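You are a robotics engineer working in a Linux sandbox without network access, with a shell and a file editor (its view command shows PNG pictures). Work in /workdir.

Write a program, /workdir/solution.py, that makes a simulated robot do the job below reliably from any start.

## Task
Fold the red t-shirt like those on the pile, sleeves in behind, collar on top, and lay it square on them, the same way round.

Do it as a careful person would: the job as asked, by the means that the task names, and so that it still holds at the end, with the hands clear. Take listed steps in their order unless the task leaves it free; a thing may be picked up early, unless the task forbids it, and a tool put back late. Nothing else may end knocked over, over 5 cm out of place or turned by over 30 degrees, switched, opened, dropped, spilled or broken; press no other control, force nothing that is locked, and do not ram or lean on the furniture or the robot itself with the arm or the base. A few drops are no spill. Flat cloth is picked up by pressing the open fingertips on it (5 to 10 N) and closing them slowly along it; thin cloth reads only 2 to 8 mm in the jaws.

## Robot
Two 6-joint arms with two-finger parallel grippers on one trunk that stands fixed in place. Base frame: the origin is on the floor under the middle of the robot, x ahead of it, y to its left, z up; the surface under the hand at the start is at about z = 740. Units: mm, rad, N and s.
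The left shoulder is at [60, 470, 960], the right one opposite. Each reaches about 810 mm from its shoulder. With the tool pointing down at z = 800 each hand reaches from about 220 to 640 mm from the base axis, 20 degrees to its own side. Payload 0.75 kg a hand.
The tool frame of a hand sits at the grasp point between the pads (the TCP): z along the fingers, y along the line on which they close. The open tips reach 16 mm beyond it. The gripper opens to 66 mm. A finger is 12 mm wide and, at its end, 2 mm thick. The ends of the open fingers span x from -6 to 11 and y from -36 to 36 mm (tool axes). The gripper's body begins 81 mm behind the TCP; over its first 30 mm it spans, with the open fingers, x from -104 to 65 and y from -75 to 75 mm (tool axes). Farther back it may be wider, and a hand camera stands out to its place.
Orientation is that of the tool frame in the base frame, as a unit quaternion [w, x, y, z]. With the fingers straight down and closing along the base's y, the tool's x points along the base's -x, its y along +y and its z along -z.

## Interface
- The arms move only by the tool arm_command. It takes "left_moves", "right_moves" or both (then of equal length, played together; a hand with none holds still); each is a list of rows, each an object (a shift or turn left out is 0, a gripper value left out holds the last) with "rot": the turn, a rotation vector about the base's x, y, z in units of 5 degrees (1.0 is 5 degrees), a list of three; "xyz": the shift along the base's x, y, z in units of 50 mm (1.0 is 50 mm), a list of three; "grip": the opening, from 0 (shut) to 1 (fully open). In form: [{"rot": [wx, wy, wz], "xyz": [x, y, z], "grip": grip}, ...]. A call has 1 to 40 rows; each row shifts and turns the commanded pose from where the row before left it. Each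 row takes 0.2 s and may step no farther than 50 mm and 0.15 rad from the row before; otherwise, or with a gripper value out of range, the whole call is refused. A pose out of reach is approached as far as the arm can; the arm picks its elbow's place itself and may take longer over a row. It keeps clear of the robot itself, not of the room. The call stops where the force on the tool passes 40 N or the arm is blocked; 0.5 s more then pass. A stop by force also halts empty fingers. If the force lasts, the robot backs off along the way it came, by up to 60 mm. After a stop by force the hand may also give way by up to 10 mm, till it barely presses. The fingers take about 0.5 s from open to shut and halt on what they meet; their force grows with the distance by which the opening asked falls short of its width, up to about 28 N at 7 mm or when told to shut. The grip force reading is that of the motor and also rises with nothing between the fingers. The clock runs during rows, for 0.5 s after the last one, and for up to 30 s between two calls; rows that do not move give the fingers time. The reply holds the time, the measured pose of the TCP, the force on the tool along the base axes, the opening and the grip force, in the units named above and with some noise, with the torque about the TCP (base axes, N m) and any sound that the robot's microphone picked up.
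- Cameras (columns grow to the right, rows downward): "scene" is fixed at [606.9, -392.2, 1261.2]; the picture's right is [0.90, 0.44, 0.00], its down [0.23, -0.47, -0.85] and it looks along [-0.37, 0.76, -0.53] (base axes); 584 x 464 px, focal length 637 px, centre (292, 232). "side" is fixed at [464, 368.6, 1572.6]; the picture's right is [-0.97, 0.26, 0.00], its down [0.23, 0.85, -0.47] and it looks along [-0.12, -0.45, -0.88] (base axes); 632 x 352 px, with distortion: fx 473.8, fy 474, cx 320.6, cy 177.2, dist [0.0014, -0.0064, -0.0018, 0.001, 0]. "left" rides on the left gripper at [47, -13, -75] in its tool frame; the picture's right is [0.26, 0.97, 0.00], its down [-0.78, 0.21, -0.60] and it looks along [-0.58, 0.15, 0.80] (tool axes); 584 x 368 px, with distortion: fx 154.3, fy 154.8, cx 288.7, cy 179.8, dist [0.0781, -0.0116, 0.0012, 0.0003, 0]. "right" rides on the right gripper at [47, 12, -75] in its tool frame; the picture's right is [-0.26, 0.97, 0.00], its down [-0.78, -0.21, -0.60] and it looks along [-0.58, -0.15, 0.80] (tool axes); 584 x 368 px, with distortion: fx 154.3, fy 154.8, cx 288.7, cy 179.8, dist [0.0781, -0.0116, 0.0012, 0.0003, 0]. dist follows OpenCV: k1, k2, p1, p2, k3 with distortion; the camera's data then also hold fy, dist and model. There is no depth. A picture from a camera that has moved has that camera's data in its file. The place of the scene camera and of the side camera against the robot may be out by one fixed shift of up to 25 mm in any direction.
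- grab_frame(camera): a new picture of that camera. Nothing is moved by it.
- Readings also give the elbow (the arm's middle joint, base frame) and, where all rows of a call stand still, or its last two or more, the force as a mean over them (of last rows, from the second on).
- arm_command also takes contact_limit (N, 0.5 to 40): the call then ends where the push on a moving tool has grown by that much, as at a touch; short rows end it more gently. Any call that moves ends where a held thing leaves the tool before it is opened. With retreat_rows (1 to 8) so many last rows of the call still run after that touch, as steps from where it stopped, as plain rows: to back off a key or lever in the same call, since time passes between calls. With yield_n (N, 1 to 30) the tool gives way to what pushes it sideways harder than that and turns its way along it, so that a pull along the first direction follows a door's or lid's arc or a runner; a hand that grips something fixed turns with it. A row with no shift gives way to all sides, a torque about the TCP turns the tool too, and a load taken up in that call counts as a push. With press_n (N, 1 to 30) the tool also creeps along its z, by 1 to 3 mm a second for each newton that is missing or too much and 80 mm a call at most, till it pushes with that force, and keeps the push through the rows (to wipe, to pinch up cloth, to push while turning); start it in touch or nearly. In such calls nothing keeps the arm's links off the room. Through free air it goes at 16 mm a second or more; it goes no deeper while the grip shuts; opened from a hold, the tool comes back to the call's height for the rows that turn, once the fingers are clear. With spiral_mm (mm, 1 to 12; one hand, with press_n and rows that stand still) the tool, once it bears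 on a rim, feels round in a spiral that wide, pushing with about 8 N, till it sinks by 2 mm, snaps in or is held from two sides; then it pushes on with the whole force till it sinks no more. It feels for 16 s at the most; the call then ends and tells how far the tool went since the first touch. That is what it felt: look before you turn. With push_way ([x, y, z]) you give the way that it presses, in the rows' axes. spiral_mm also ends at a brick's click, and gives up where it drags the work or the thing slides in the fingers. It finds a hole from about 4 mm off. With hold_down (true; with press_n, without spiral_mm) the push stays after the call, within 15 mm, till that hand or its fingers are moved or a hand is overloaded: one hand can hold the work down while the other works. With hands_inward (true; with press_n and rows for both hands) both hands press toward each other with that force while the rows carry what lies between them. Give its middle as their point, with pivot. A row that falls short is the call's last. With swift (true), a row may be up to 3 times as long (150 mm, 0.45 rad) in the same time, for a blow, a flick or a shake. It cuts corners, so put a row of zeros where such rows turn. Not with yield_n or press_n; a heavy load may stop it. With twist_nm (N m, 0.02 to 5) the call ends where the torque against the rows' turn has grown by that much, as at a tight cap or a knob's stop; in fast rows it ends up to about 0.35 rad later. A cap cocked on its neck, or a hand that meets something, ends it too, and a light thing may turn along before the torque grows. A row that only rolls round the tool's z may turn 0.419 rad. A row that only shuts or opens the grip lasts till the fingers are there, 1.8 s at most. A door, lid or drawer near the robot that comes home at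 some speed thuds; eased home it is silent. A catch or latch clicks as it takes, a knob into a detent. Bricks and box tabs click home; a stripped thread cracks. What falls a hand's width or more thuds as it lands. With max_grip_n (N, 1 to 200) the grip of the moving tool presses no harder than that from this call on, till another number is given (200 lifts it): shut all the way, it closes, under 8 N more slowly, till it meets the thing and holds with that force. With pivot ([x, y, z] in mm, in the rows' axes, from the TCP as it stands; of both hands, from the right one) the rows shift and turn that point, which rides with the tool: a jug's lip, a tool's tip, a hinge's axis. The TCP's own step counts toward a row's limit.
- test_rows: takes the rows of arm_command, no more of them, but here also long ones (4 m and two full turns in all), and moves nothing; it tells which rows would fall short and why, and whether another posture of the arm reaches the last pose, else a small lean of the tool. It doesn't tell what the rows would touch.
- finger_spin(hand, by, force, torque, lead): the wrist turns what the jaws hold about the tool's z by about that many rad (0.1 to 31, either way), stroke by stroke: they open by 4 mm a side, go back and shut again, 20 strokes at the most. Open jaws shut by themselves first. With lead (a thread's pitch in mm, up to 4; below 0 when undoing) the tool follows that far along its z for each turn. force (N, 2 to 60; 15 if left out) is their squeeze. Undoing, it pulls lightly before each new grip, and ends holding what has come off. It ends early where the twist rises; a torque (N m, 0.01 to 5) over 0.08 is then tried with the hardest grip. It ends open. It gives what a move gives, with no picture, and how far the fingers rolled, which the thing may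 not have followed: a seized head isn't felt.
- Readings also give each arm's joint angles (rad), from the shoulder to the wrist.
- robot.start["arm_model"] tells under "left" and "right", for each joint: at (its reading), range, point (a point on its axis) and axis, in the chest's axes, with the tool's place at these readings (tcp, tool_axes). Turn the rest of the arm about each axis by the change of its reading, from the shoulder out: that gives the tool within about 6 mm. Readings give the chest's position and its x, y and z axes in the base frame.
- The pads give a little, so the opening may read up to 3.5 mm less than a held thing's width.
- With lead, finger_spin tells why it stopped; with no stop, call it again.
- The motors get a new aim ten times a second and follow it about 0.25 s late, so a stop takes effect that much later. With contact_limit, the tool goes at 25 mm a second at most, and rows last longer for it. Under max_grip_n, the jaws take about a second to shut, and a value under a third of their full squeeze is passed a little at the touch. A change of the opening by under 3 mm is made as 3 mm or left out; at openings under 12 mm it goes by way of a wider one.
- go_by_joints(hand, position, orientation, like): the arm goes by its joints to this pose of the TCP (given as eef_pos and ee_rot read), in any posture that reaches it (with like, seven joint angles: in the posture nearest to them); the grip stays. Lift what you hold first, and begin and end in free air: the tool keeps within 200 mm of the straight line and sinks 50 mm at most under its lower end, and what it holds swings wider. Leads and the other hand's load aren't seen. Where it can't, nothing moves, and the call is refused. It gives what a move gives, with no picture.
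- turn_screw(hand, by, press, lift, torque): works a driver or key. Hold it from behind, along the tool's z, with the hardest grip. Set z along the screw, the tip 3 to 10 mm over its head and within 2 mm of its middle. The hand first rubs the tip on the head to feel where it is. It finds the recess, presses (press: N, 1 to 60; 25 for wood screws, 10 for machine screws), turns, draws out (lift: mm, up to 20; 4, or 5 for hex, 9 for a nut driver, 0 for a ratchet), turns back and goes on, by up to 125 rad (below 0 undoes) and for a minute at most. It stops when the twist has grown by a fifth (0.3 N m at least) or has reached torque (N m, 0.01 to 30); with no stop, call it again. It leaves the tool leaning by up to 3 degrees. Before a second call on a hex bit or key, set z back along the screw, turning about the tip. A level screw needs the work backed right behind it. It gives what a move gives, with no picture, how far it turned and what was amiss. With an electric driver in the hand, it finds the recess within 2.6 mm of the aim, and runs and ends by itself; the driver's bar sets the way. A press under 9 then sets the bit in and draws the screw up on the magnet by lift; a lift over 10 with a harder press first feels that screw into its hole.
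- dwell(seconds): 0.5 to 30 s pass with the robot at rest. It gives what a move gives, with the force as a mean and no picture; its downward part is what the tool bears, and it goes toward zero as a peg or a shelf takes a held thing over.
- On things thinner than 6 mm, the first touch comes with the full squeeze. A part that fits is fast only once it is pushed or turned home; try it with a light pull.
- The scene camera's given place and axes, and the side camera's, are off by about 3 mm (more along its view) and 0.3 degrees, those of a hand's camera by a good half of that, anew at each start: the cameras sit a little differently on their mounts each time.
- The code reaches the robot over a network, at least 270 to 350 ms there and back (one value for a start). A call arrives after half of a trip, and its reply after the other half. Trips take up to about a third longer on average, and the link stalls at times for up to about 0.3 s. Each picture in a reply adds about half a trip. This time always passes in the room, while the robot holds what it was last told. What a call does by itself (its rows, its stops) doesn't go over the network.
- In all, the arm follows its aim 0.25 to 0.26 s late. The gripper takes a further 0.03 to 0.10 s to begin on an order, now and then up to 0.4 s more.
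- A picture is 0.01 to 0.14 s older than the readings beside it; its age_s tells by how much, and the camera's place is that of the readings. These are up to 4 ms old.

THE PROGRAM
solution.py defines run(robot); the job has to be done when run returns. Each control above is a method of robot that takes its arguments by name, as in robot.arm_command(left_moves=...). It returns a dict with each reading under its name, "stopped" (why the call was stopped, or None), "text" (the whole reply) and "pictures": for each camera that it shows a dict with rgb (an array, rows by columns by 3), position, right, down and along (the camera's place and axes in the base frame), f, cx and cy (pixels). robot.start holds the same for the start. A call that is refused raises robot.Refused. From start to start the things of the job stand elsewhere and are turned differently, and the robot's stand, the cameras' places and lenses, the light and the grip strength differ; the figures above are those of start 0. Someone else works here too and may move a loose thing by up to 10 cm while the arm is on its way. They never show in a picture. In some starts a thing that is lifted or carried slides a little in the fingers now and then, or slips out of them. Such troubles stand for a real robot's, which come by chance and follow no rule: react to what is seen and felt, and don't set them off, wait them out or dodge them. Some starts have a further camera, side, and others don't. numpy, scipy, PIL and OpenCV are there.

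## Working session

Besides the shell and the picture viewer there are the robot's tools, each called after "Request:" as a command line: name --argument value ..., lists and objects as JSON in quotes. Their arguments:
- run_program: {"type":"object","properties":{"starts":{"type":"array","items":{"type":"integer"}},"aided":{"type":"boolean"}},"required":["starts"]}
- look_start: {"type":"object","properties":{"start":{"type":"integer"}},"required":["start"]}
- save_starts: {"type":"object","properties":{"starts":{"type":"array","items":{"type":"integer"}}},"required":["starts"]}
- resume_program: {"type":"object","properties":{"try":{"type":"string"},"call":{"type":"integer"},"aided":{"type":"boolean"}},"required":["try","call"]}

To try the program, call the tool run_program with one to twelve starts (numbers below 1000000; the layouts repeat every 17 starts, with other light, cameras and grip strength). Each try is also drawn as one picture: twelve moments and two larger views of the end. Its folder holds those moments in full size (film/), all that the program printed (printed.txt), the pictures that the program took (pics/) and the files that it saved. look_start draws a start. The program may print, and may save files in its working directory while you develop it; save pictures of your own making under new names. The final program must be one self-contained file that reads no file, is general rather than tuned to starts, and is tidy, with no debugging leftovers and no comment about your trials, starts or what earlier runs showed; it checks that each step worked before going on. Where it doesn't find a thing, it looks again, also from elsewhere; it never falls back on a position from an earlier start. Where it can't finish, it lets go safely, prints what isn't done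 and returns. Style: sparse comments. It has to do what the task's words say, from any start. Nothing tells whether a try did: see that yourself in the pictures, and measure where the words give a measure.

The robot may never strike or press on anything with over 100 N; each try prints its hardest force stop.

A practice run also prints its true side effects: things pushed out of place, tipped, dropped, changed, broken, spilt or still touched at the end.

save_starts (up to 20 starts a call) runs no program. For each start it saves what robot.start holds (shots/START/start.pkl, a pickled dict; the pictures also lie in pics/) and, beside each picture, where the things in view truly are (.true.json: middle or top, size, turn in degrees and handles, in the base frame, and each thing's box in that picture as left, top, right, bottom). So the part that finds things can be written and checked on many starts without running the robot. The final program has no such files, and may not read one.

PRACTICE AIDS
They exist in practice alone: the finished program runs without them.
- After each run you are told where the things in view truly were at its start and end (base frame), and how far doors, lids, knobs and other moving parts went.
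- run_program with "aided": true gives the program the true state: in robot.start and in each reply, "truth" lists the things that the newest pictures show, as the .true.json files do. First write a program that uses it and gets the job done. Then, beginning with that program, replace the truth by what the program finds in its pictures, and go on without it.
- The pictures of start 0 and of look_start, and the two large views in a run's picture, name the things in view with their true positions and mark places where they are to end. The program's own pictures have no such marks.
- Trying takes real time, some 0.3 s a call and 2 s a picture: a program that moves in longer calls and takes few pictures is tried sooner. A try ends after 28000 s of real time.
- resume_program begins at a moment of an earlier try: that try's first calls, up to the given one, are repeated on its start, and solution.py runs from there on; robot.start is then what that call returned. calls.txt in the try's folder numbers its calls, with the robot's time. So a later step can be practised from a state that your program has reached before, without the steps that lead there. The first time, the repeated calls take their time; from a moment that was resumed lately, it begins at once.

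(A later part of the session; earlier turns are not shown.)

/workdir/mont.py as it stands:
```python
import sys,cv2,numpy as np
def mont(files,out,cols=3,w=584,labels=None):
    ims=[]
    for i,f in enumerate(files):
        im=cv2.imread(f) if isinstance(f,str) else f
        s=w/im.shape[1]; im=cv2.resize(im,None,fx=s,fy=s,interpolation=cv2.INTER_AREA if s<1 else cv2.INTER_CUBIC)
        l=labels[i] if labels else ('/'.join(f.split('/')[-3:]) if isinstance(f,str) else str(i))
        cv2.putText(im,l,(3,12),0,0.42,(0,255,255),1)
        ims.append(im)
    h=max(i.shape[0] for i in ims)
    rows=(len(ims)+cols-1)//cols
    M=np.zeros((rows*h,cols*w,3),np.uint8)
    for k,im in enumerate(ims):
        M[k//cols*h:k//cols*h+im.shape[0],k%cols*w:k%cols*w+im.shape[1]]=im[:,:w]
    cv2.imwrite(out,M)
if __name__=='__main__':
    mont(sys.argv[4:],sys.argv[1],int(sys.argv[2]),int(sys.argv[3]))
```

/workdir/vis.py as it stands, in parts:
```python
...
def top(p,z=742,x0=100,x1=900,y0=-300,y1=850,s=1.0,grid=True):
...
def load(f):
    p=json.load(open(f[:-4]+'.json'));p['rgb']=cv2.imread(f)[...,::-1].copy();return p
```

View /workdir/v/a.png

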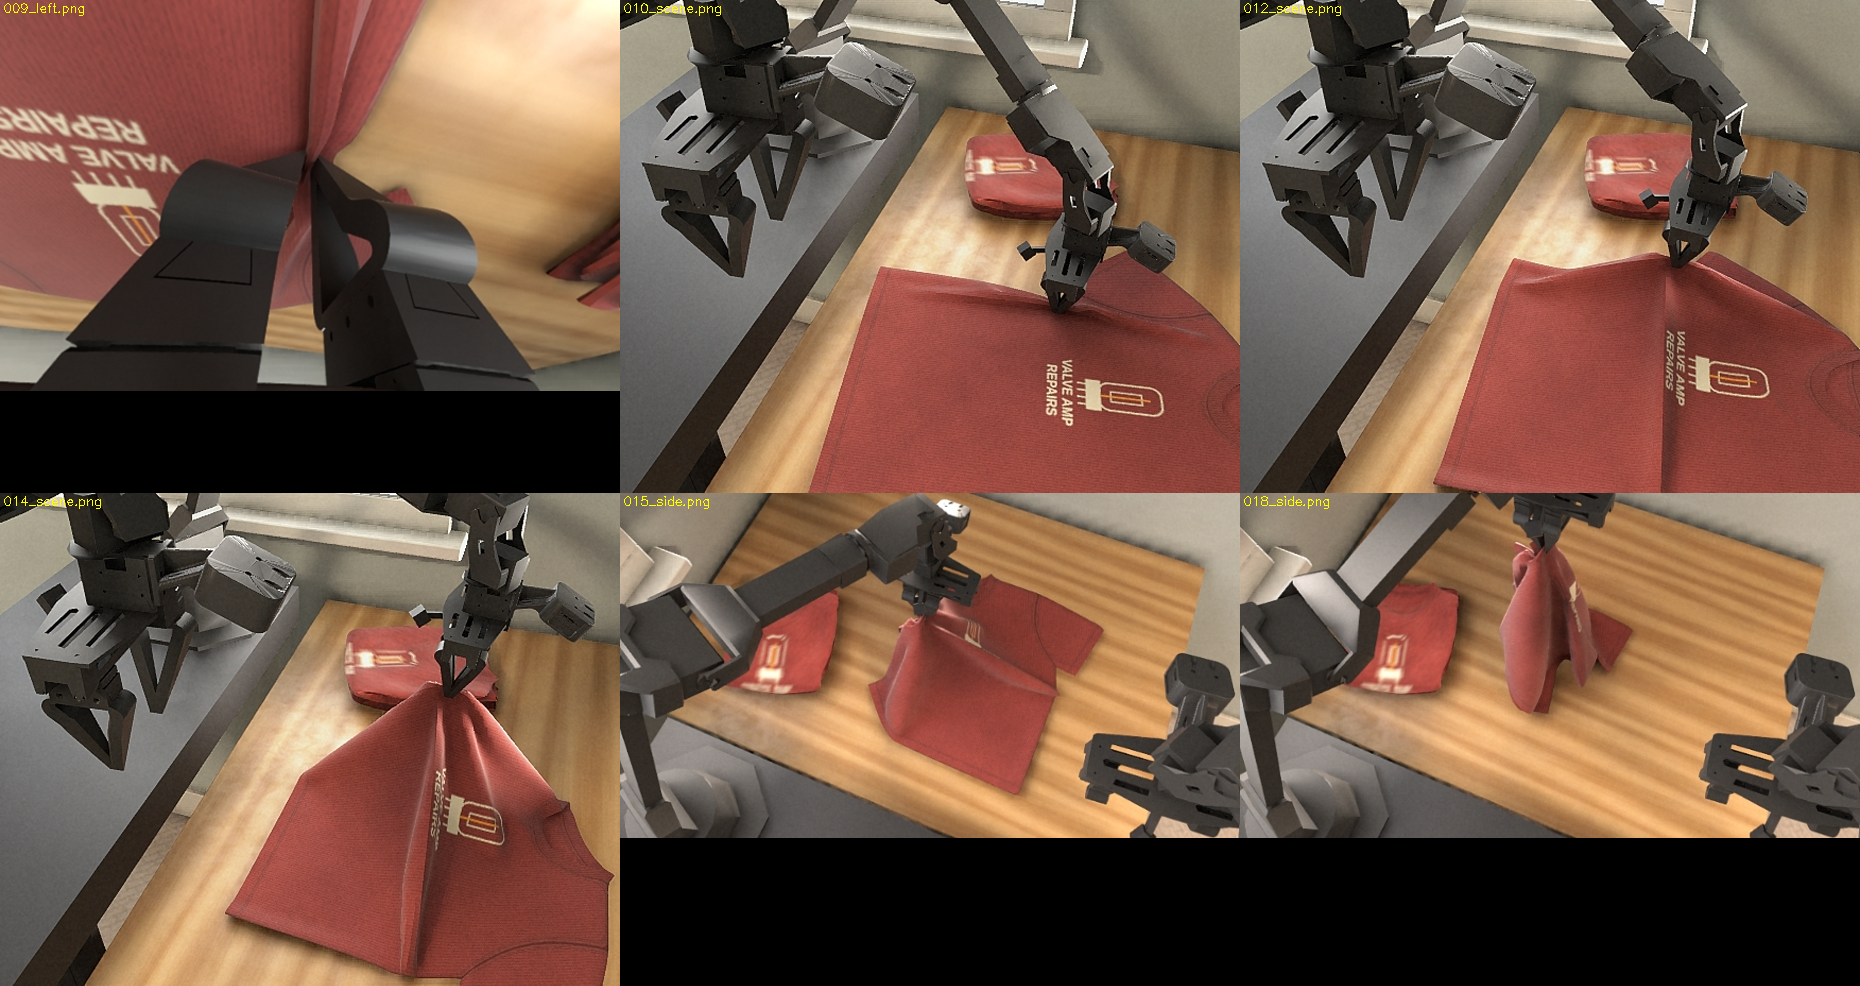

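```bash
cd /workdir; python3 -c "
from vis import *
from mont import mont
ims=[top(load(f'shots/{i}/pics/000_{c}.png'),z=833,x0=-100,x1=500,y0=-600,y1=900,s=1.7) for i,c in [(4,'scene'),(5,'scene'),(1,'scene'),(10,'scene'),(13,'side'),(8,'side')]]
mont(ims,'v/a.png',2,880)
"
```

```text
(no output)
```

View /workdir/v/a.png

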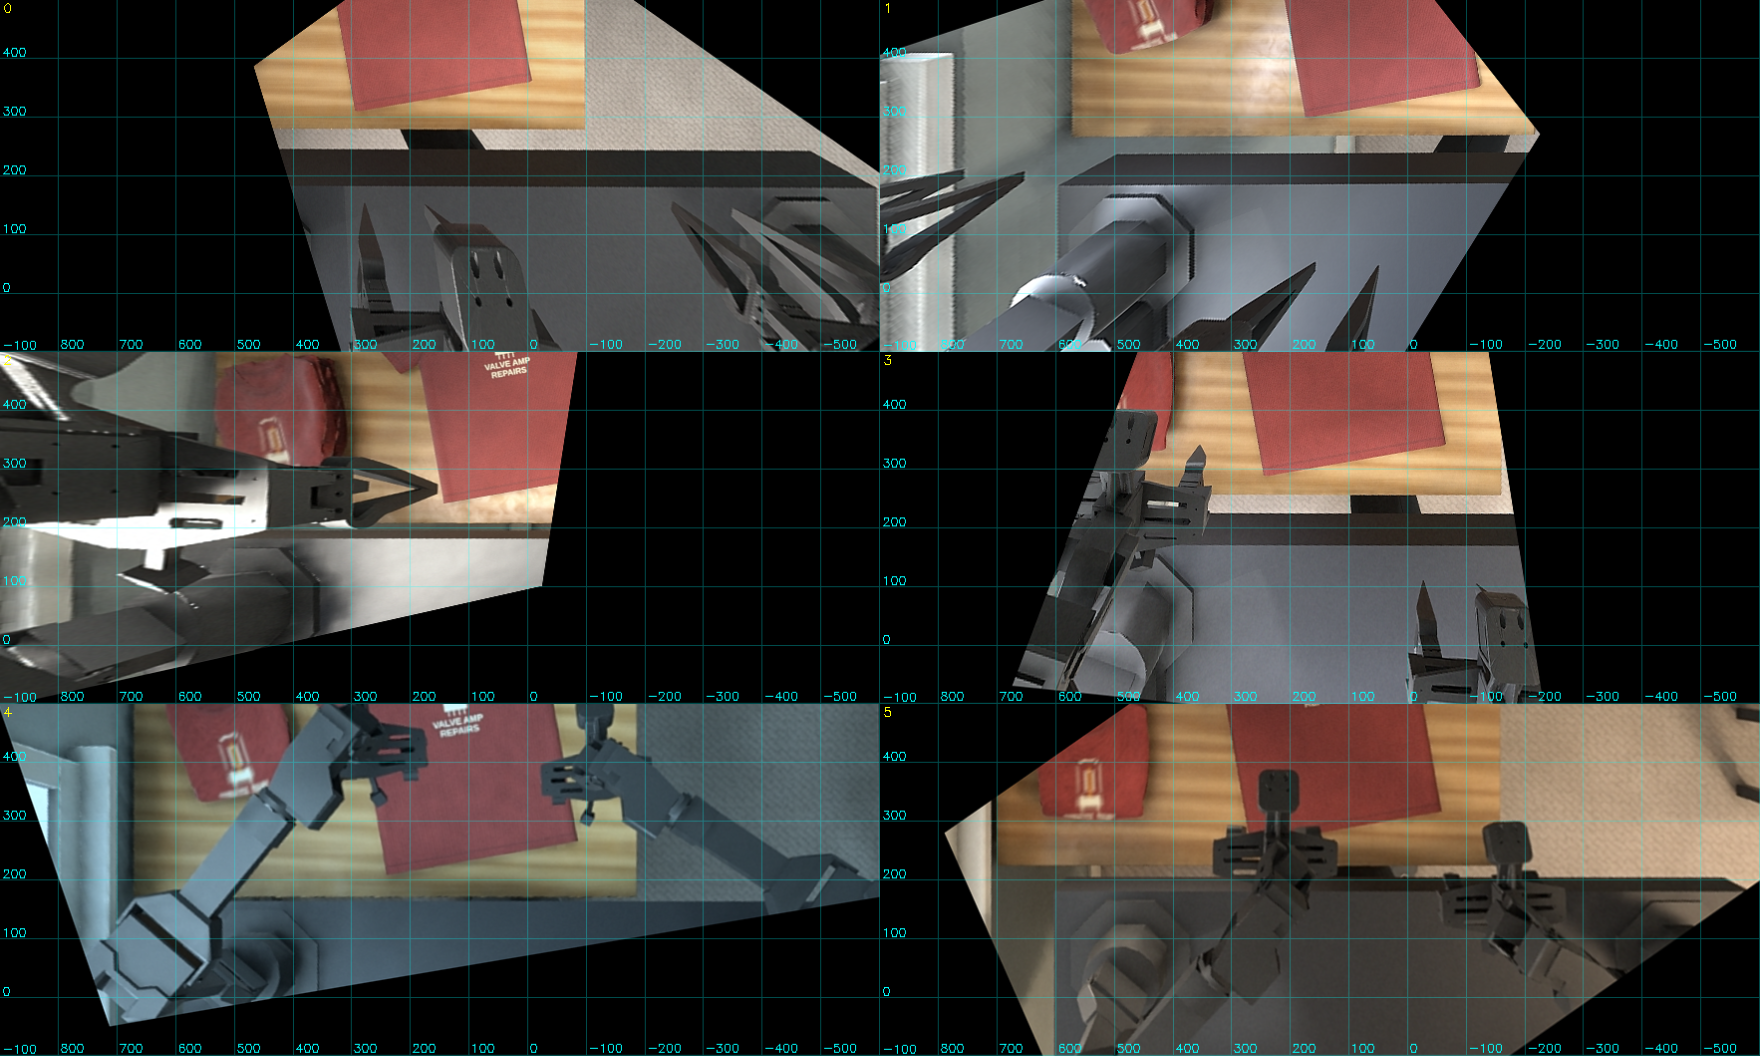

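```bash
cd /workdir; cat > base.py <<'E'
import numpy as np, time
from scipy.spatial.transform import Rotation as Rot, Slerp
HANDS=('left','right')
UP=np.array([0,0,1.])
TABLE=740.
def dirv(deg): return np.array([np.cos(np.radians(deg)),np.sin(np.radians(deg)),0.])
def tool(yaw,lean=0.,toward=0.):
    "fingers down, closing along yaw+90; then the fingers point `lean` degrees toward heading `toward`"
    R=Rot.from_euler('z',yaw,degrees=True)*Rot.from_quat([0,1,0,0])
    return Rot.from_rotvec(np.radians(lean)*np.cross(dirv(toward),UP))*R
def at(p,z): return np.array([p[0],p[1],z],float)
def ease(t): return t*t*(3-2*t)
class Arms:
    def __init__(s,robot):
        s.robot=robot; s.last=robot.start; s.T0=time.time()
        s.cmd={h:s.pose(h) for h in HANDS}
        s.grip={h:1. for h in HANDS}
    def pose(s,h):
        q=s.last[h+'_ee_rot']
        return np.array(s.last[h+'_eef_pos'],float),Rot.from_quat([q[1],q[2],q[3],q[0]])
    def log(s,tag):
        r=s.last
        print(f"{tag:10s} t={r['clock']} real={time.time()-s.T0:.0f}",r['stopped'] or '')
        for h in HANDS:
            p,R=s.pose(h)
            print('     ',h[0],p,'err',np.round(p-s.cmd[h][0],1),'rot',np.round(np.degrees((R*s.cmd[h][1].inv()).as_rotvec()),1),'F',r[h+'_ft_force'],'w',r[h+'_gripper_width'],r[h+'_finger_force'])
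    def send(s,paths,tag='',**kw):
        "paths: hand -> list of (pos,rot,grip)"
        n=max(len(p) for p in paths.values())
        for i in range(0,n,40):
            args={}
            for h,path in paths.items():
                path=path+[path[-1]]*(n-len(path)); rows=[]
                p0,R0=s.cmd[h]
                for p,R,g in path[i:i+40]:
                    row={'xyz':[float(x) for x in (p-p0)/50],'rot':[float(x) for x in np.degrees((R*R0.inv()).as_rotvec())/5]}
                    if g is not None: row['grip']=float(g); s.grip[h]=g
                    rows.append(row); p0,R0=p,R
                args[h+'_moves']=rows; s.cmd[h]=(p0,R0)
            s.last=s.robot.arm_command(**args,**kw)
            s.log(tag)
            if s.last['stopped']:
                for h in paths: s.cmd[h]=s.pose(h)
                return False
        return True
    def plan(s,ways,speed=200.,grip=None,smooth=True):
        "ways: hand -> equally many (pos,rot) waypoints"
        full={h:[s.cmd[h]]+list(w) for h,w in ways.items()}
        m=len(next(iter(full.values())))
        dur=np.zeros(m-1)
        for w in full.values():
            for i in range(m-1):
                dur[i]=max(dur[i],np.linalg.norm(w[i+1][0]-w[i][0])/speed,(w[i+1][1]*w[i][1].inv()).magnitude()/.72,1e-4)
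        T=np.r_[0,np.cumsum(dur)]
        ramp=.4 if smooth else 0.
        n=max(1,int(np.ceil((T[-1]+ramp)/.2)))
        tt=(np.arange(n)+.5)*.2
        v=np.minimum(1,np.minimum(tt,n*.2-tt)/ramp) if smooth else np.ones(n)
        ts=np.minimum(np.cumsum(v)/v.sum()*T[-1],T[-1])
        out={}
        for h,w in full.items():
            P=np.array([x[0] for x in w]); S=Slerp(T,Rot.concatenate([x[1] for x in w]))
            g=grip.get(h) if isinstance(grip,dict) else grip
            out[h]=[(np.array([np.interp(t,T,P[:,k]) for k in range(3)]),S(t),g) for t in ts]
        return out
    def move(s,ways,speed=200.,grip=None,tag='move',smooth=True,**kw):
        return s.send(s.plan(ways,speed,grip,smooth),tag,**kw)
E
cat > kin.py <<'E'
import numpy as np,pickle
from scipy.spatial.transform import Rotation as Rot
S=pickle.load(open('/workdir/shots/0/start.pkl','rb'))
def fk(h,q,M=S['arm_model']):
    m=M[h];R=np.eye(3);t=np.zeros(3);J=[];pts=[]
    for i in range(7):
        a=np.array(m['axis'][i]);p=np.array(m['point'][i])+[0,0,960]
        J.append((R@a,R@p+t))
        if i==2: continue
        Ri=Rot.from_rotvec(a/np.linalg.norm(a)*(q[i]-m['at'][i])).as_matrix()
        t=t+R@(p-Ri@p);R=R@Ri
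    P=R@(np.array(m['tcp'])+[0,0,960])+t
    return P,Rot.from_matrix(R@np.array(m['tool_axes']).T),J
def ik(h,P,R,q):
    q=np.array(q,float);rg=np.array(S['arm_model'][h]['range'])
    for it in range(60):
        p,r,J=fk(h,q);e=np.r_[P-p,200*(R*r.inv()).as_rotvec()]
        if np.linalg.norm(e)<.05:break
        A=np.array([np.r_[np.cross(a,p-o),200*a] for a,o in J]).T
        d=A.T@np.linalg.solve(A@A.T+100*np.eye(6),e);d*=min(1,.3/max(1e-9,np.abs(d).max()))
        q=np.clip(q+d,rg[:,0],rg[:,1])
    return q,np.linalg.norm(e)
BODY=np.array([[x,y,z] for x in(-104,-20,65) for y in(-75,0,75) for z in(-81,-111)]+[[60,0,-68],[-150,0,-130]],float)
class Fake:
    "kinematic stand-in for the robot: reports reach, joint and clearance trouble"
    class Refused(Exception):pass
    def __init__(s,start=S,verbose=True):
        s.start=dict(start);s.v=verbose
        s.q={h:np.array(start[h+'_joint angles']) for h in('left','right')}
        s.c={h:(np.array(start[h+'_eef_pos']),Rot.from_quat(np.roll(start[h+'_ee_rot'],-1))) for h in s.q}
        s.t=0;s.st=dict(start)
    def arm_command(s,left_moves=None,right_moves=None,**kw):
        n=0
        for h,rows in(('left',left_moves),('right',right_moves)):
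            if not rows:continue
            n=len(rows);assert n<=40
            worst=0;dq=0;clear=1e9;reach=0;qs=[]
            for r in rows:
                d=np.array(r.get('xyz',[0,0,0]))*50;w=np.radians(np.array(r.get('rot',[0,0,0]))*5)
                k=3 if kw.get('swift') else 1
                assert np.linalg.norm(d)<=50*k and np.linalg.norm(w)<=.15*k,(d,w)
                p,R=s.c[h];p=p+d;R=Rot.from_rotvec(w)*R;s.c[h]=(p,R)
                q,e=ik(h,p,R,s.q[h]);dq=max(dq,np.abs(q-s.q[h]).max());s.q[h]=q;worst=max(worst,e);qs.append(q)
                B=R.apply(BODY)+p
                clear=min(clear,np.maximum(B[:,0]-180,B[:,2]-833).min(),(B[:,2]-742).min(),(740-B[:,1]).min(),(865-B[:,0]).min())
                J=fk(h,q)[2];reach=max(reach,np.linalg.norm(J[5][1]-J[1][1]))
            qs=np.array(qs)
            if s.v:print(f'   [{h}] rows {n} ikerr {worst:.1f} dq {dq:.2f} clear {clear:.0f} reach {reach:.0f} q4 {qs[:,4].min():.2f}..{qs[:,4].max():.2f} q5 {qs[:,5].min():.2f}..{qs[:,5].max():.2f} q6 {qs[:,6].min():.2f}..{qs[:,6].max():.2f}','!!!!' if worst>1 or clear<12 or dq>.4 else '')
            s.st[h+'_eef_pos']=list(np.round(s.c[h][0],1));s.st[h+'_ee_rot']=list(np.roll(s.c[h][1].as_quat(),1));s.st[h+'_joint angles']=list(s.q[h])
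        s.t+=n*.2+.85;s.st['clock']=round(s.t,1)
        return dict(s.st)
    def grab_frame(s,camera): return dict(s.st)
    def dwell(s,seconds): return dict(s.st)
E
cat > e1.py <<'E'
def snap(robot,cams=('side','scene')):
    for c in cams: r=robot.grab_frame(camera=c)
    for t in r.get('truth') or []:
        if t['name']=='red t-shirt': print('   truth',{k:v for k,v in t.items() if k!='name'})
def run(robot):
    A=Arms(robot)
    var={404:0,446:1,431:2}.get(int(robot.start['left_eef_pos'][0]),0)
    op=[.55,.55,.4][var]
    O=np.array([258,86.5,0]);ang=10.1;u=dirv(ang);v=dirv(ang+90)
    W=111
    pl=O+452*u+W*v; pr=O+30*u+W*v
    Rl=tool(ang,32,ang); Rr=tool(ang+90,33,ang+90)
    A.move({'left':[(at(pl,830),Rl)],'right':[(at(pr,900),Rr)]},240,grip=op)
    zl=756;zr=756
    A.move({'left':[(at(pl,zl-6),Rl)],'right':[(at(pr,zr-6),Rr)]},200)
    def still(h,n,g=None,dz=0):
        p,R=A.cmd[h]; return [(p+UP*dz*(i+1)/n,R,None if g is None else g[i]) for i in range(n)]
    if var==1:
        A.send({h:still(h,3,None,-22) for h in HANDS},'press')
        snap(robot,('left','right'))
        A.send({h:still(h,7,np.r_[np.linspace(op,0,6)[1:],0,0],-1) for h in HANDS},'close')
    else:
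        A.send({h:still(h,5) for h in HANDS},'press',press_n=6,push_way=[0,0,-1])
        snap(robot,('left','right'))
        A.send({h:still(h,7,np.r_[np.linspace(op,0,6)[1:],0,0],-1) for h in HANDS},'close',press_n=6,push_way=[0,0,-1])
    snap(robot,('left','right','side'))
    A.move({'left':[(at(pl,830),Rl)],'right':[(at(pr,830),Rr)]},150,tag='lift')
    if var!=1:
        for h in HANDS: A.cmd[h]=(at(A.cmd[h][0],A.pose(h)[0][2]+4),A.cmd[h][1])
    snap(robot)
    L=422+[0,8,4][var]-15
    def both(c,a,z,ll,lr,out):
        d=dirv(a)
        Ll=Rot.from_rotvec(np.radians(ll)*np.cross(dirv(a-90),UP))*tool(a,out,a)
        Lr=Rot.from_rotvec(np.radians(lr)*np.cross(dirv(a-90),UP))*tool(a+90)
        return (at(c+d*L/2,z),Ll),(at(c-d*L/2,z),Lr)
    c0=(pl+pr)/2
    P=lambda x,y:np.array([x,y,0.])
    ws=[both(c0,ang,840,0,-33,32),both(P(490,190),25,950,10,-20,28),both(P(520,130),50,1040,25,15,20),both(P(560,90),72,1075,45,45,10),both(P(620,70),90,1075,58,58,0)]
    A.move({'left':[w[0] for w in ws],'right':[w[1] for w in ws]},220,tag='turn')
    snap(robot)
    ws=[both(P(560,70),90,980,45,45,0),both(P(480,70),90,890,35,35,0)]
    A.move({'left':[w[0] for w in ws],'right':[w[1] for w in ws]},180,tag='lay')
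    snap(robot)
    ws=[both(P(380,70),90,795,25,25,0),both(P(335,70),90,768,20,20,0)]
    A.move({'left':[w[0] for w in ws],'right':[w[1] for w in ws]},150,tag='lay')
    snap(robot)
    A.send({h:still(h,3,[.2,.4,.4],1) for h in HANDS},'open')
    A.move({h:[(A.cmd[h][0]+UP*60,A.cmd[h][1]),(A.cmd[h][0]+UP*200,A.cmd[h][1])] for h in HANDS},240,tag='up')
    snap(robot,('side','scene','left','right'))
E
cat > mk.sh <<'E'
#!/bin/bash
cat base.py "$@" > solution.py
E
chmod +x mk.sh; cat > dry.py <<'E'
import sys,kin,pickle,importlib.util
sp=importlib.util.spec_from_file_location('s','solution.py');m=importlib.util.module_from_spec(sp);sp.loader.exec_module(m)
m.Arms.log=lambda s,tag:print(tag,s.last['clock'])
m.run(kin.Fake(pickle.load(open(f'shots/{sys.argv[1]}/start.pkl','rb'))))
E
./mk.sh e1.py; python3 dry.py 11
```

```text
   [left] rows 15 ikerr 0.0 dq 0.08 clear 114 reach 563 q4 -0.40..-0.00 q5 0.82..1.54 q6 0.25..0.78 
   [right] rows 15 ikerr 41.9 dq 0.27 clear 100 reach 605 q4 -0.01..0.31 q5 1.10..1.56 q6 -0.60..0.92 !!!!
move 3.9
   [left] rows 6 ikerr 0.0 dq 0.04 clear 34 reach 563 q4 -0.46..-0.40 q5 0.69..0.81 q6 0.78..0.86 
   [right] rows 6 ikerr 85.9 dq 0.10 clear 19 reach 606 q4 0.31..0.36 q5 0.95..1.18 q6 -0.70..-0.61 !!!!
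move 5.9
   [left] rows 3 ikerr 0.0 dq 0.02 clear 12 reach 565 q4 -0.48..-0.47 q5 0.66..0.68 q6 0.87..0.89 !!!!
   [right] rows 3 ikerr 72.4 dq 0.01 clear 10 reach 604 q4 0.36..0.37 q5 0.92..0.94 q6 -0.71..-0.70 !!!!
press 7.4
   [left] rows 7 ikerr 0.0 dq 0.00 clear 11 reach 565 q4 -0.48..-0.48 q5 0.66..0.66 q6 0.89..0.89 !!!!
   [right] rows 7 ikerr 67.1 dq 0.00 clear 9 reach 604 q4 0.37..0.37 q5 0.92..0.92 q6 -0.71..-0.71 !!!!
close 9.6
   [left] rows 6 ikerr 0.0 dq 0.05 clear 17 reach 564 q4 -0.48..-0.40 q5 0.67..0.81 q6 0.78..0.88 
   [right] rows 6 ikerr 78.7 dq 0.06 clear 16 reach 606 q4 0.32..0.37 q5 0.93..1.13 q6 -0.71..-0.62 !!!!
lift 11.7
   [left] rows 19 ikerr 0.0 dq 0.21 clear 116 reach 582 q4 -0.76..-0.21 q5 0.57..1.19 q6 0.78..2.50 
   [right] rows 19 ikerr 72.8 dq 0.27 clear 39 reach 606 q4 -0.80..0.32 q5 0.87..1.97 q6 -2.13..-0.63 !!!!
turn 16.3
   [left] rows 9 ikerr 0.0 dq 0.08 clear 171 reach 484 q4 -0.76..-0.69 q5 0.48..0.57 q6 2.50..2.71 
   [right] rows 9 ikerr 0.0 dq 0.09 clear 103 reach 555 q4 -0.80..-0.68 q5 0.74..0.87 q6 -2.12..-1.88 
lay 19.0
   [left] rows 9 ikerr 21.1 dq 0.08 clear 47 reach 369 q4 -0.91..-0.73 q5 0.30..0.47 q6 2.73..3.05 !!!!
   [right] rows 9 ikerr 0.0 dq 0.05 clear 6 reach 458 q4 -0.68..-0.57 q5 0.57..0.73 q6 -1.87..-1.66 !!!!
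lay 21.6
   [left] rows 3 ikerr 20.5 dq 0.00 clear 47 reach 283 q4 -0.89..-0.89 q5 0.30..0.30 q6 3.05..3.05 !!!!
   [right] rows 3 ikerr 0.0 dq 0.00 clear 6 reach 392 q4 -0.57..-0.57 q5 0.57..0.57 q6 -1.66..-1.66 !!!!
open 23.1
   [left] rows 7 ikerr 3.3 dq 0.19 clear 47 reach 344 q4 -0.81..-0.29 q5 0.33..0.96 q6 2.46..3.05 !!!!
   [right] rows 7 ikerr 0.0 dq 0.11 clear 17 reach 438 q4 -0.55..-0.33 q5 0.59..1.10 q6 -2.00..-1.68 
up 25.3
```

```bash
cd /workdir; cat > common.py <<'E'
def truth(r):
    for t in r.get('truth') or []:
        if t['name']=='red t-shirt': return t
def snap(robot,cams=('side','scene')):
    for c in cams: r=robot.grab_frame(camera=c)
    t=truth(r)
    if t: print('   truth',{k:v for k,v in t.items() if k!='name'})
    return t
P=lambda x,y:np.array([x,y,0.])
def still(A,h,n,g=None,dz=0):
    p,R=A.cmd[h]; return [(p+UP*dz*(i+1)/n,R,None if g is None else g[i]) for i in range(n)]
def closing(op,n=5): return np.r_[np.linspace(op,0,n+1)[1:],0,0]
def heading(d): return np.degrees(np.arctan2(d[1],d[0]))
def resync(A,hs=HANDS):
    for h in hs: A.cmd[h]=(at(A.cmd[h][0],A.pose(h)[0][2]+4),A.cmd[h][1])
E
cat > e1.py <<'E'
def run(robot):
    A=Arms(robot)
    var={404:0,446:1,431:2}.get(int(robot.start['left_eef_pos'][0]),0)
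    op=[.55,.55,.4][var]
    O=np.array([258,86.5,0]);ang=10.1;u=dirv(ang);v=dirv(ang+90)
    W=111
    pl=O+455*u+W*v; ps=O+22*u-100*v
    Rl=tool(ang,30,ang); Rr=tool(ang)
    A.move({'left':[(at(pl,830),Rl)],'right':[(at(ps,830),Rr)]},240,grip={'left':op,'right':.6})
    def pinch(hs,pr):
        if var==1:
            A.move({h:[(at(A.cmd[h][0],735),A.cmd[h][1])] for h in hs},200,tag='press')
            snap(robot,pr)
            A.send({h:still(A,h,7,closing(op) if h in pr else None,-2) for h in hs},'close')
        else:
            A.move({h:[(at(A.cmd[h][0],750),A.cmd[h][1])] for h in hs},200)
            A.send({h:still(A,h,3) for h in hs},'press',press_n=5,push_way=[0,0,-1])
            snap(robot,pr)
            A.send({h:still(A,h,7,closing(op) if h in pr else None,-1) for h in hs},'close',press_n=5,push_way=[0,0,-1])
        snap(robot,pr)
    pinch(HANDS,['left'])
    p,R=A.cmd['right'];q=p+150*dirv(-68)
    A.move({'right':[(q,tool(ang+14)),(at(q,850),tool(ang+14))],'left':[(at(pl,775),Rl)]*2},160,tag='slide')
    if var!=1: resync(A)
    t=snap(robot)
    if t: c=np.array(t['own_corners'])
    else: c=np.array([[275,120,0],[350,-240,0]])
    hd=c[0]-c[1];hd[2]=0;hd=hd/np.linalg.norm(hd);a2=heading(hd)-90
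    pr=at(c[0],0)-(182-W)*hd+14*dirv(a2)
    print('pr',pr,a2)
    A.move({'right':[(at(pr,830),tool(a2))]},240,grip=op)
    pinch(['right'],['right'])
    A.move({'left':[(at(pl,830),Rl)],'right':[(at(pr,830),tool(a2))]},150,tag='lift')
    if var!=1: resync(A)
    snap(robot)
    L=441+[0,10,5][var]
    def both(c,a,z,ll,lr,out):
        d=dirv(a)
        Ll=Rot.from_rotvec(np.radians(ll)*np.cross(dirv(a-90),UP))*tool(a,out,a)
        Lr=Rot.from_rotvec(np.radians(lr)*np.cross(dirv(a-90),UP))*tool(a)
        return (at(c+d*L/2,z),Ll),(at(c-d*L/2,z),Lr)
    def go(ws,sp,tag): A.move({'left':[w[0] for w in ws],'right':[w[1] for w in ws]},sp,tag=tag)
    go([both(P(490,130),40,930,5,5,22),both(P(510,100),60,1030,25,25,10),both(P(560,75),80,1075,45,45,0),both(P(620,65),90,1075,58,58,0)],220,'turn')
    snap(robot)
    go([both(P(560,65),90,980,40,40,0),both(P(480,65),90,890,22,22,0)],180,'lay')
    snap(robot)
    go([both(P(380,65),90,795,8,8,0),both(P(325,65),90,768,0,0,0)],150,'lay')
    snap(robot)
    A.send({h:still(A,h,3,[.2,.4,.4],1) for h in HANDS},'open')
    A.move({h:[(A.cmd[h][0]+UP*60,A.cmd[h][1]),(A.cmd[h][0]+UP*200,A.cmd[h][1])] for h in HANDS},240,tag='up')
    snap(robot,('side','scene','left','right'))
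E
./mk.sh common.py e1.py; python3 dry.py 11
```

```text
   [left] rows 9 ikerr 0.0 dq 0.14 clear 115 reach 571 q4 -0.35..-0.01 q5 0.88..1.53 q6 0.26..0.72 
   [right] rows 9 ikerr 0.0 dq 0.07 clear 65 reach 545 q4 -0.00..0.00 q5 1.17..1.56 q6 0.92..0.95 
move 2.6
   [left] rows 5 ikerr 0.0 dq 0.06 clear 22 reach 572 q4 -0.41..-0.36 q5 0.73..0.86 q6 0.73..0.81 
   [right] rows 5 ikerr 0.0 dq 0.07 clear 40 reach 523 q4 0.00..0.00 q5 0.98..1.15 q6 0.92..0.92 
press 4.5
   [left] rows 7 ikerr 0.0 dq 0.00 clear 20 reach 572 q4 -0.41..-0.41 q5 0.72..0.73 q6 0.81..0.81 
   [right] rows 7 ikerr 0.0 dq 0.00 clear 40 reach 520 q4 0.00..0.00 q5 0.97..0.98 q6 0.92..0.92 
close 6.8
   [left] rows 11 ikerr 0.0 dq 0.02 clear 22 reach 572 q4 -0.41..-0.39 q5 0.73..0.78 q6 0.78..0.81 
   [right] rows 11 ikerr 0.0 dq 0.11 clear 42 reach 515 q4 0.00..0.00 q5 0.74..1.02 q6 0.41..0.90 
slide 9.8
pr [303.18647792  53.34774976   0.        ] 11.768288932020653
   [right] rows 7 ikerr 0.0 dq 0.21 clear 65 reach 581 q4 0.00..0.00 q5 1.03..1.40 q6 0.44..0.93 
move 12.1
   [right] rows 5 ikerr 0.0 dq 0.06 clear 44 reach 580 q4 0.00..0.00 q5 1.22..1.38 q6 0.93..0.93 
press 13.9
   [right] rows 7 ikerr 0.0 dq 0.00 clear 44 reach 578 q4 0.00..0.00 q5 1.22..1.22 q6 0.93..0.93 
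close 16.1
   [left] rows 6 ikerr 0.0 dq 0.03 clear 65 reach 571 q4 -0.38..-0.35 q5 0.79..0.88 q6 0.72..0.77 
   [right] rows 6 ikerr 0.0 dq 0.05 clear 44 reach 581 q4 0.00..0.00 q5 1.22..1.40 q6 0.93..0.93 
lift 18.2
   [left] rows 15 ikerr 0.0 dq 0.26 clear 109 reach 600 q4 -0.74..-0.10 q5 0.55..1.44 q6 0.75..2.48 
   [right] rows 15 ikerr 0.0 dq 0.16 clear 72 reach 579 q4 -0.81..-0.00 q5 0.82..1.60 q6 -0.55..0.89 
turn 22.1
   [left] rows 9 ikerr 0.0 dq 0.08 clear 189 reach 480 q4 -0.73..-0.28 q5 0.55..0.69 q6 2.23..2.46 
   [right] rows 9 ikerr 0.0 dq 0.07 clear 189 reach 543 q4 -0.79..-0.33 q5 0.82..0.88 q6 -0.66..-0.55 
lay 24.7
   [left] rows 9 ikerr 0.0 dq 0.06 clear 70 reach 402 q4 -0.27..0.00 q5 0.56..0.68 q6 2.16..2.24 
   [right] rows 9 ikerr 0.0 dq 0.07 clear 70 reach 475 q4 -0.32..-0.00 q5 0.75..0.87 q6 -0.71..-0.65 
lay 27.3
   [left] rows 3 ikerr 0.0 dq 0.00 clear 70 reach 320 q4 0.00..0.00 q5 0.57..0.57 q6 2.16..2.16 
   [right] rows 3 ikerr 0.0 dq 0.00 clear 70 reach 408 q4 -0.00..-0.00 q5 0.75..0.75 q6 -0.71..-0.71 
open 28.8
   [left] rows 7 ikerr 0.0 dq 0.14 clear 70 reach 382 q4 0.00..0.00 q5 0.60..1.25 q6 2.16..2.17 
   [right] rows 7 ikerr 0.0 dq 0.12 clear 70 reach 458 q4 -0.00..-0.00 q5 0.77..1.32 q6 -0.71..-0.71 
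up 31.0
```

Request:
run_program --starts '[7,11,16]' --aided true

```text
start 7: the program ran to its end; ended at 45 s after 33 calls; force stops 0; side effects: none; picture: runs/004_start7/film.png
truly, at the start (base frame, mm): red t-shirt middle [514.0, 132.0, 742.0], its own corners (two of the hem, then the upper outer ends) [[226.0, 266.0, 742.0], [290.0, -93.0, 743.0], [687.0, -117.0, 743.0], [591.0, 424.0, 743.0]], the middle of its top edge [735.0, 170.0, 742.0], 100% lying open; folded red t-shirt middle [450.0, 574.0, 771.0], turned -92.0 degrees; folded red t-shirt middle [459.0, 576.0, 750.0], turned -94.0 degrees
truly, at the end (base frame, mm): red t-shirt middle [437.0, 76.0, 745.0], its own corners (two of the hem, then the upper outer ends) [[339.0, -164.0, 742.0], [585.0, -190.0, 751.0], [669.0, 159.0, 743.0], [437.0, 209.0, 741.0]], the middle of its top edge [419.0, 287.0, 742.0], 77% lying open; folded red t-shirt middle [450.0, 574.0, 771.0], turned -92.0 degrees; folded red t-shirt middle [459.0, 576.0, 750.0], turned -94.0 degrees
 0.83, 'neck': [732.0, 201.0, 744.0]}
turn       t=30.4 real=184 
      l [ 622.9  283.  1094.4] err [ 2.9 -2.5 19.4] rot [1.1 1.6 0.7] F [4.1, -2.2, 1.1] w 2.3 31.0
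      r [ 617.9 -155.9 1092.2] err [-2.1 -0.4 17.2] rot [0.  2.7 0.3] F [-6.4, -4.8, -2.7] w 3.1 33.1
   truth {'centre': [636.0, 75.0, 957.0], 'corners': [[622.0, 276.0, 1076.0], [626.0, -173.0, 1072.0], [660.0, -189.0, 829.0], [672.0, 297.0, 1040.0]], 'top_z': 1095.0, 'own_corners': [[628.0, -172.0, 1028.0], [659.0, -189.0, 818.0], [670.0, 160.0, 741.0], [631.0, 221.0, 943.0]], 'lies_open': 0.12, 'neck': [656.0, 289.0, 982.0]}
lay        t=34.0 real=206 
      l [479.6 286.1 912.1] err [-0.4  0.6 22.1] rot [1.8 1.1 0.4] F [5.3, -2.1, -1.4] w 2.3 31.0
      r [ 479.1 -156.5  900. ] err [-0.9 -1.  10. ] rot [-0.7  2.8  0.2] F [5.7, 6.8, -0.2] w 3.1 32.8
   truth {'centre': [518.0, 77.0, 798.0], 'corners': [[474.0, -173.0, 879.0], [636.0, -181.0, 751.0], [635.0, 208.0, 743.0], [480.0, 289.0, 751.0]], 'top_z': 909.0, 'own_corners': [[480.0, -171.0, 835.0], [636.0, -181.0, 751.0], [671.0, 157.0, 743.0], [466.0, 222.0, 756.0]], 'lies_open': 0.42, 'neck': [487.0, 288.0, 787.0]}
lay        t=37.6 real=229 
      l [326.  284.7 806.2] err [ 1.  -0.8 38.2] rot [ 1.1 -0.4  0.2] F [1.2, -1.2, 2.2] w 2.3 30.5
      r [ 327.9 -157.9  795. ] err [ 2.9 -2.4 27. ] rot [ 0.2  1.3 -0.3] F [2.7, 2.6, 1.0] w 3.1 32.8
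   truth {'centre': [439.0, 73.0, 751.0], 'corners': [[317.0, -173.0, 778.0], [587.0, -191.0, 751.0], [645.0, 188.0, 745.0], [327.0, 292.0, 775.0]], 'top_z': 802.0, 'own_corners': [[340.0, -172.0, 742.0], [587.0, -191.0, 751.0], [669.0, 159.0, 743.0], [437.0, 209.0, 741.0]], 'lies_open': 0.73, 'neck': [418.0, 287.0, 742.0]}
open       t=40.3 real=245 
      l [324.5 285.2 805. ] err [-0.5 -0.3 36. ] rot [ 1.1 -0.2  0.3] F [1.0, 0.2, 2.4] w 26.1 0.0
      r [ 326.8 -158.   794.6] err [ 1.8 -2.5 25.6] rot [ 0.1  1.5 -0.2] F [0.5, 0.2, 0.7] w 26.1 0.1
up         t=42.6 real=247 
      l [323.3 286.9 992.3] err [-1.7  1.4 23.3] rot [ 2.3  1.7 -0.2] F [-0.4, -1.2, -3.2] w 26.1 0.2
      r [ 324.9 -156.8  980.4] err [-0.1 -1.3 11.4] rot [-1.5  2.9  0.1] F [-0.8, -0.4, -3.5] w 26.1 0.1
   truth {'centre': [437.0, 76.0, 745.0], 'corners': [[292.0, -166.0, 751.0], [585.0, -190.0, 751.0], [653.0, 179.0, 743.0], [301.0, 283.0, 742.0]], 'top_z': 765.0, 'own_corners': [[339.0, -164.0, 742.0], [585.0, -190.0, 751.0], [669.0, 159.0, 743.0], [437.0, 209.0, 741.0]], 'lies_open': 0.77, 'neck': [419.0, 287.0, 742.0]}

start 11: the program ran to its end; ended at 47 s after 31 calls; force stops 0; side effects: none; picture: runs/004_start11/film.png
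truly, at the start (base frame, mm): red t-shirt middle [514.0, 132.0, 742.0], its own corners (two of the hem, then the upper outer ends) [[226.0, 266.0, 742.0], [290.0, -93.0, 743.0], [687.0, -117.0, 743.0], [591.0, 424.0, 743.0]], the middle of its top edge [735.0, 170.0, 742.0], 100% lying open; folded red t-shirt middle [417.0, 552.0, 771.0], turned -80.0 degrees; folded red t-shirt middle [428.0, 565.0, 750.0], turned -83.0 degrees
truly, at the end (base frame, mm): red t-shirt middle [448.0, 75.0, 745.0], its own corners (two of the hem, then the upper outer ends) [[349.0, -173.0, 742.0], [589.0, -189.0, 753.0], [684.0, 168.0, 743.0], [446.0, 208.0, 741.0]], the middle of its top edge [426.0, 290.0, 742.0], 77% lying open; folded red t-shirt middle [417.0, 552.0, 771.0], turned -80.0 degrees; folded red t-shirt middle [428.0, 565.0, 750.0], turned -83.0 degrees
n': 0.89, 'neck': [734.0, 200.0, 742.0]}
turn       t=32.4 real=188 
      l [ 621.8  290.1 1068.2] err [ 1.8 -0.4 -6.8] rot [1.1 1.4 1.1] F [3.8, -2.5, 2.5] w 1.8 30.4
      r [ 614.7 -159.8 1080.1] err [-5.3  0.7  5.1] rot [-0.1  3.   0.6] F [-6.1, -4.5, -1.7] w 3.2 31.5
   truth {'centre': [639.0, 68.0, 933.0], 'corners': [[636.0, 285.0, 1061.0], [613.0, -181.0, 1016.0], [666.0, -199.0, 807.0], [675.0, 291.0, 1016.0]], 'top_z': 1074.0, 'own_corners': [[613.0, -181.0, 1016.0], [666.0, -199.0, 807.0], [696.0, 136.0, 741.0], [596.0, 208.0, 910.0]], 'lies_open': 0.16, 'neck': [663.0, 283.0, 956.0]}
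lay        t=36.2 real=208 
      l [478.8 290.3 884.9] err [-1.2 -0.2 -5.1] rot [1.5 0.8 0.6] F [3.7, -1.7, -1.2] w 1.8 31.1
      r [ 478.4 -162.9  889.8] err [-1.6 -2.4 -0.2] rot [-0.3  2.8  0.1] F [5.5, 4.4, -0.6] w 3.2 30.9
   truth {'centre': [531.0, 70.0, 783.0], 'corners': [[453.0, -177.0, 825.0], [643.0, -198.0, 742.0], [661.0, 202.0, 744.0], [492.0, 295.0, 854.0]], 'top_z': 883.0, 'own_corners': [[453.0, -177.0, 825.0], [643.0, -198.0, 742.0], [696.0, 136.0, 743.0], [462.0, 204.0, 741.0]], 'lies_open': 0.5, 'neck': [506.0, 291.0, 761.0]}
lay        t=39.9 real=230 
      l [326.  290.5 776.5] err [1.  0.  8.5] rot [ 1.1 -0.4  0.1] F [1.4, -0.6, 2.7] w 1.8 30.6
      r [ 325.9 -161.5  785.4] err [ 0.9 -1.  17.4] rot [ 0.7  1.2 -0.2] F [1.8, 1.3, 1.9] w 3.1 30.8
   truth {'centre': [448.0, 76.0, 747.0], 'corners': [[316.0, -171.0, 760.0], [591.0, -189.0, 742.0], [684.0, 167.0, 743.0], [327.0, 293.0, 760.0]], 'top_z': 781.0, 'own_corners': [[348.0, -174.0, 742.0], [589.0, -189.0, 753.0], [684.0, 167.0, 743.0], [446.0, 210.0, 741.0]], 'lies_open': 0.75, 'neck': [427.0, 294.0, 742.0]}
open       t=42.7 real=248 
      l [324.5 291.  774.8] err [-0.5  0.5  5.8] rot [ 1.4 -0.1  0. ] F [-0.6, 1.1, 2.0] w 26.8 0.0
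      r [ 324.1 -162.9  784. ] err [-0.9 -2.4 15. ] rot [ 0.3  1.6 -0.2] F [-0.2, -1.7, 0.8] w 26.1 0.0
up         t=45.0 real=256 
      l [322.9 291.8 963.2] err [-2.1  1.3 -5.8] rot [2.5 1.4 0.2] F [-0.2, 0.1, -3.2] w 26.8 0.2
      r [ 320.8 -162.2  966.7] err [-4.2 -1.7 -2.3] rot [-1.   3.2  0.2] F [-0.6, 0.4, -3.1] w 26.1 0.1
   truth {'centre': [448.0, 75.0, 745.0], 'corners': [[303.0, -170.0, 744.0], [591.0, -189.0, 742.0], [684.0, 168.0, 743.0], [327.0, 289.0, 752.0]], 'top_z': 767.0, 'own_corners': [[349.0, -173.0, 742.0], [589.0, -189.0, 753.0], [684.0, 168.0, 743.0], [446.0, 208.0, 741.0]], 'lies_open': 0.77, 'neck': [426.0, 290.0, 742.0]}

start 16: the program ran to its end; ended at 52 s after 33 calls; force stops 0; side effects: none; picture: runs/004_start16/film.png
truly, at the start (base frame, mm): red t-shirt middle [514.0, 132.0, 742.0], its own corners (two of the hem, then the upper outer ends) [[226.0, 266.0, 742.0], [290.0, -93.0, 743.0], [687.0, -117.0, 743.0], [591.0, 424.0, 743.0]], the middle of its top edge [735.0, 170.0, 742.0], 100% lying open; folded red t-shirt middle [500.0, 564.0, 771.0], turned -94.0 degrees; folded red t-shirt middle [509.0, 563.0, 750.0], turned -96.0 degrees
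truly, at the end (base frame, mm): red t-shirt middle [544.0, -90.0, 753.0], its own corners (two of the hem, then the upper outer ends) [[325.0, -194.0, 743.0], [525.0, -168.0, 745.0], [743.0, -76.0, 741.0], [421.0, -153.0, 741.0]], the middle of its top edge [579.0, 78.0, 742.0], 45% lying open; folded red t-shirt middle [500.0, 564.0, 771.0], turned -94.0 degrees; folded red t-shirt middle [509.0, 563.0, 750.0], turned -96.0 degrees
pen': 0.92, 'neck': [733.0, 189.0, 742.0]}
turn       t=36.5 real=221 
      l [ 622.5  288.6 1094.4] err [ 2.5  0.6 19.4] rot [0.8 1.4 1.3] F [4.1, -1.9, 1.5] w 0.0 24.1
      r [ 617.3 -157.3 1092.1] err [-2.7  0.7 17.1] rot [-0.   2.7  0.1] F [-6.0, -4.4, -2.0] w 2.7 30.8
   truth {'centre': [615.0, -83.0, 831.0], 'corners': [[482.0, -185.0, 742.0], [677.0, -206.0, 801.0], [685.0, 94.0, 741.0], [520.0, 60.0, 743.0]], 'top_z': 1090.0, 'own_corners': [[651.0, -190.0, 1077.0], [573.0, -152.0, 823.0], [743.0, -76.0, 741.0], [475.0, -175.0, 741.0]], 'lies_open': 0.34, 'neck': [578.0, 78.0, 742.0]}
lay        t=40.4 real=245 
      l [479.4 291.1 911.5] err [-0.6  3.1 21.5] rot [1.9 1.1 0.5] F [4.6, -2.5, 0.3] w 0.0 24.0
      r [ 477.3 -161.9  896.8] err [-2.7 -3.9  6.8] rot [-1.2  3.   0.2] F [5.6, 4.7, -0.9] w 2.2 30.8
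   truth {'centre': [593.0, -88.0, 763.0], 'corners': [[465.0, -170.0, 821.0], [691.0, -206.0, 747.0], [685.0, 94.0, 741.0], [520.0, 60.0, 743.0]], 'top_z': 891.0, 'own_corners': [[489.0, -200.0, 850.0], [585.0, -164.0, 744.0], [743.0, -76.0, 741.0], [475.0, -175.0, 741.0]], 'lies_open': 0.37, 'neck': [578.0, 78.0, 742.0]}
lay        t=44.3 real=269 
      l [325.  288.6 802.6] err [ 0.   0.6 34.6] rot [ 1.3 -0.2  0. ] F [0.4, -0.1, 1.4] w 0.0 23.9
      r [ 325.3 -161.2  793.4] err [ 0.3 -3.2 25.4] rot [ 0.1  1.1 -0.3] F [1.2, 0.8, 1.8] w 2.2 30.9
   truth {'centre': [542.0, -90.0, 754.0], 'corners': [[312.0, -181.0, 751.0], [545.0, -225.0, 748.0], [743.0, -76.0, 741.0], [625.0, 117.0, 745.0]], 'top_z': 793.0, 'own_corners': [[321.0, -198.0, 742.0], [525.0, -167.0, 745.0], [743.0, -76.0, 741.0], [421.0, -153.0, 741.0]], 'lies_open': 0.45, 'neck': [579.0, 78.0, 742.0]}
open       t=47.4 real=285 
      l [323.9 288.7 801.6] err [-1.1  0.7 32.6] rot [ 1.3 -0.2 -0.2] F [1.0, -0.7, 3.2] w 26.0 0.0
      r [ 323.6 -160.8  792.9] err [-1.4 -2.8 23.9] rot [0.2 1.4 0.2] F [-0.2, -0.1, 0.5] w 26.3 0.0
up         t=49.8 real=286 
      l [324.3 289.9 990.1] err [-0.7  1.9 21.1] rot [2.5 1.5 0. ] F [-1.1, -0.2, -2.8] w 26.0 0.0
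      r [ 322.8 -160.3  980.7] err [-2.2 -2.3 11.7] rot [-1.3  2.8  0.2] F [0.3, -0.2, -2.6] w 26.3 0.0
   truth {'centre': [544.0, -90.0, 753.0], 'corners': [[306.0, -157.0, 744.0], [548.0, -226.0, 745.0], [743.0, -76.0, 741.0], [625.0, 117.0, 745.0]], 'top_z': 790.0, 'own_corners': [[325.0, -194.0, 743.0], [525.0, -168.0, 745.0], [743.0, -76.0, 741.0], [421.0, -153.0, 741.0]], 'lies_open': 0.45, 'neck': [579.0, 78.0, 742.0]}
```

```bash
cd /workdir; ls runs
```

```text
002_start13
003_start6
004_start11
004_start16
004_start7
```

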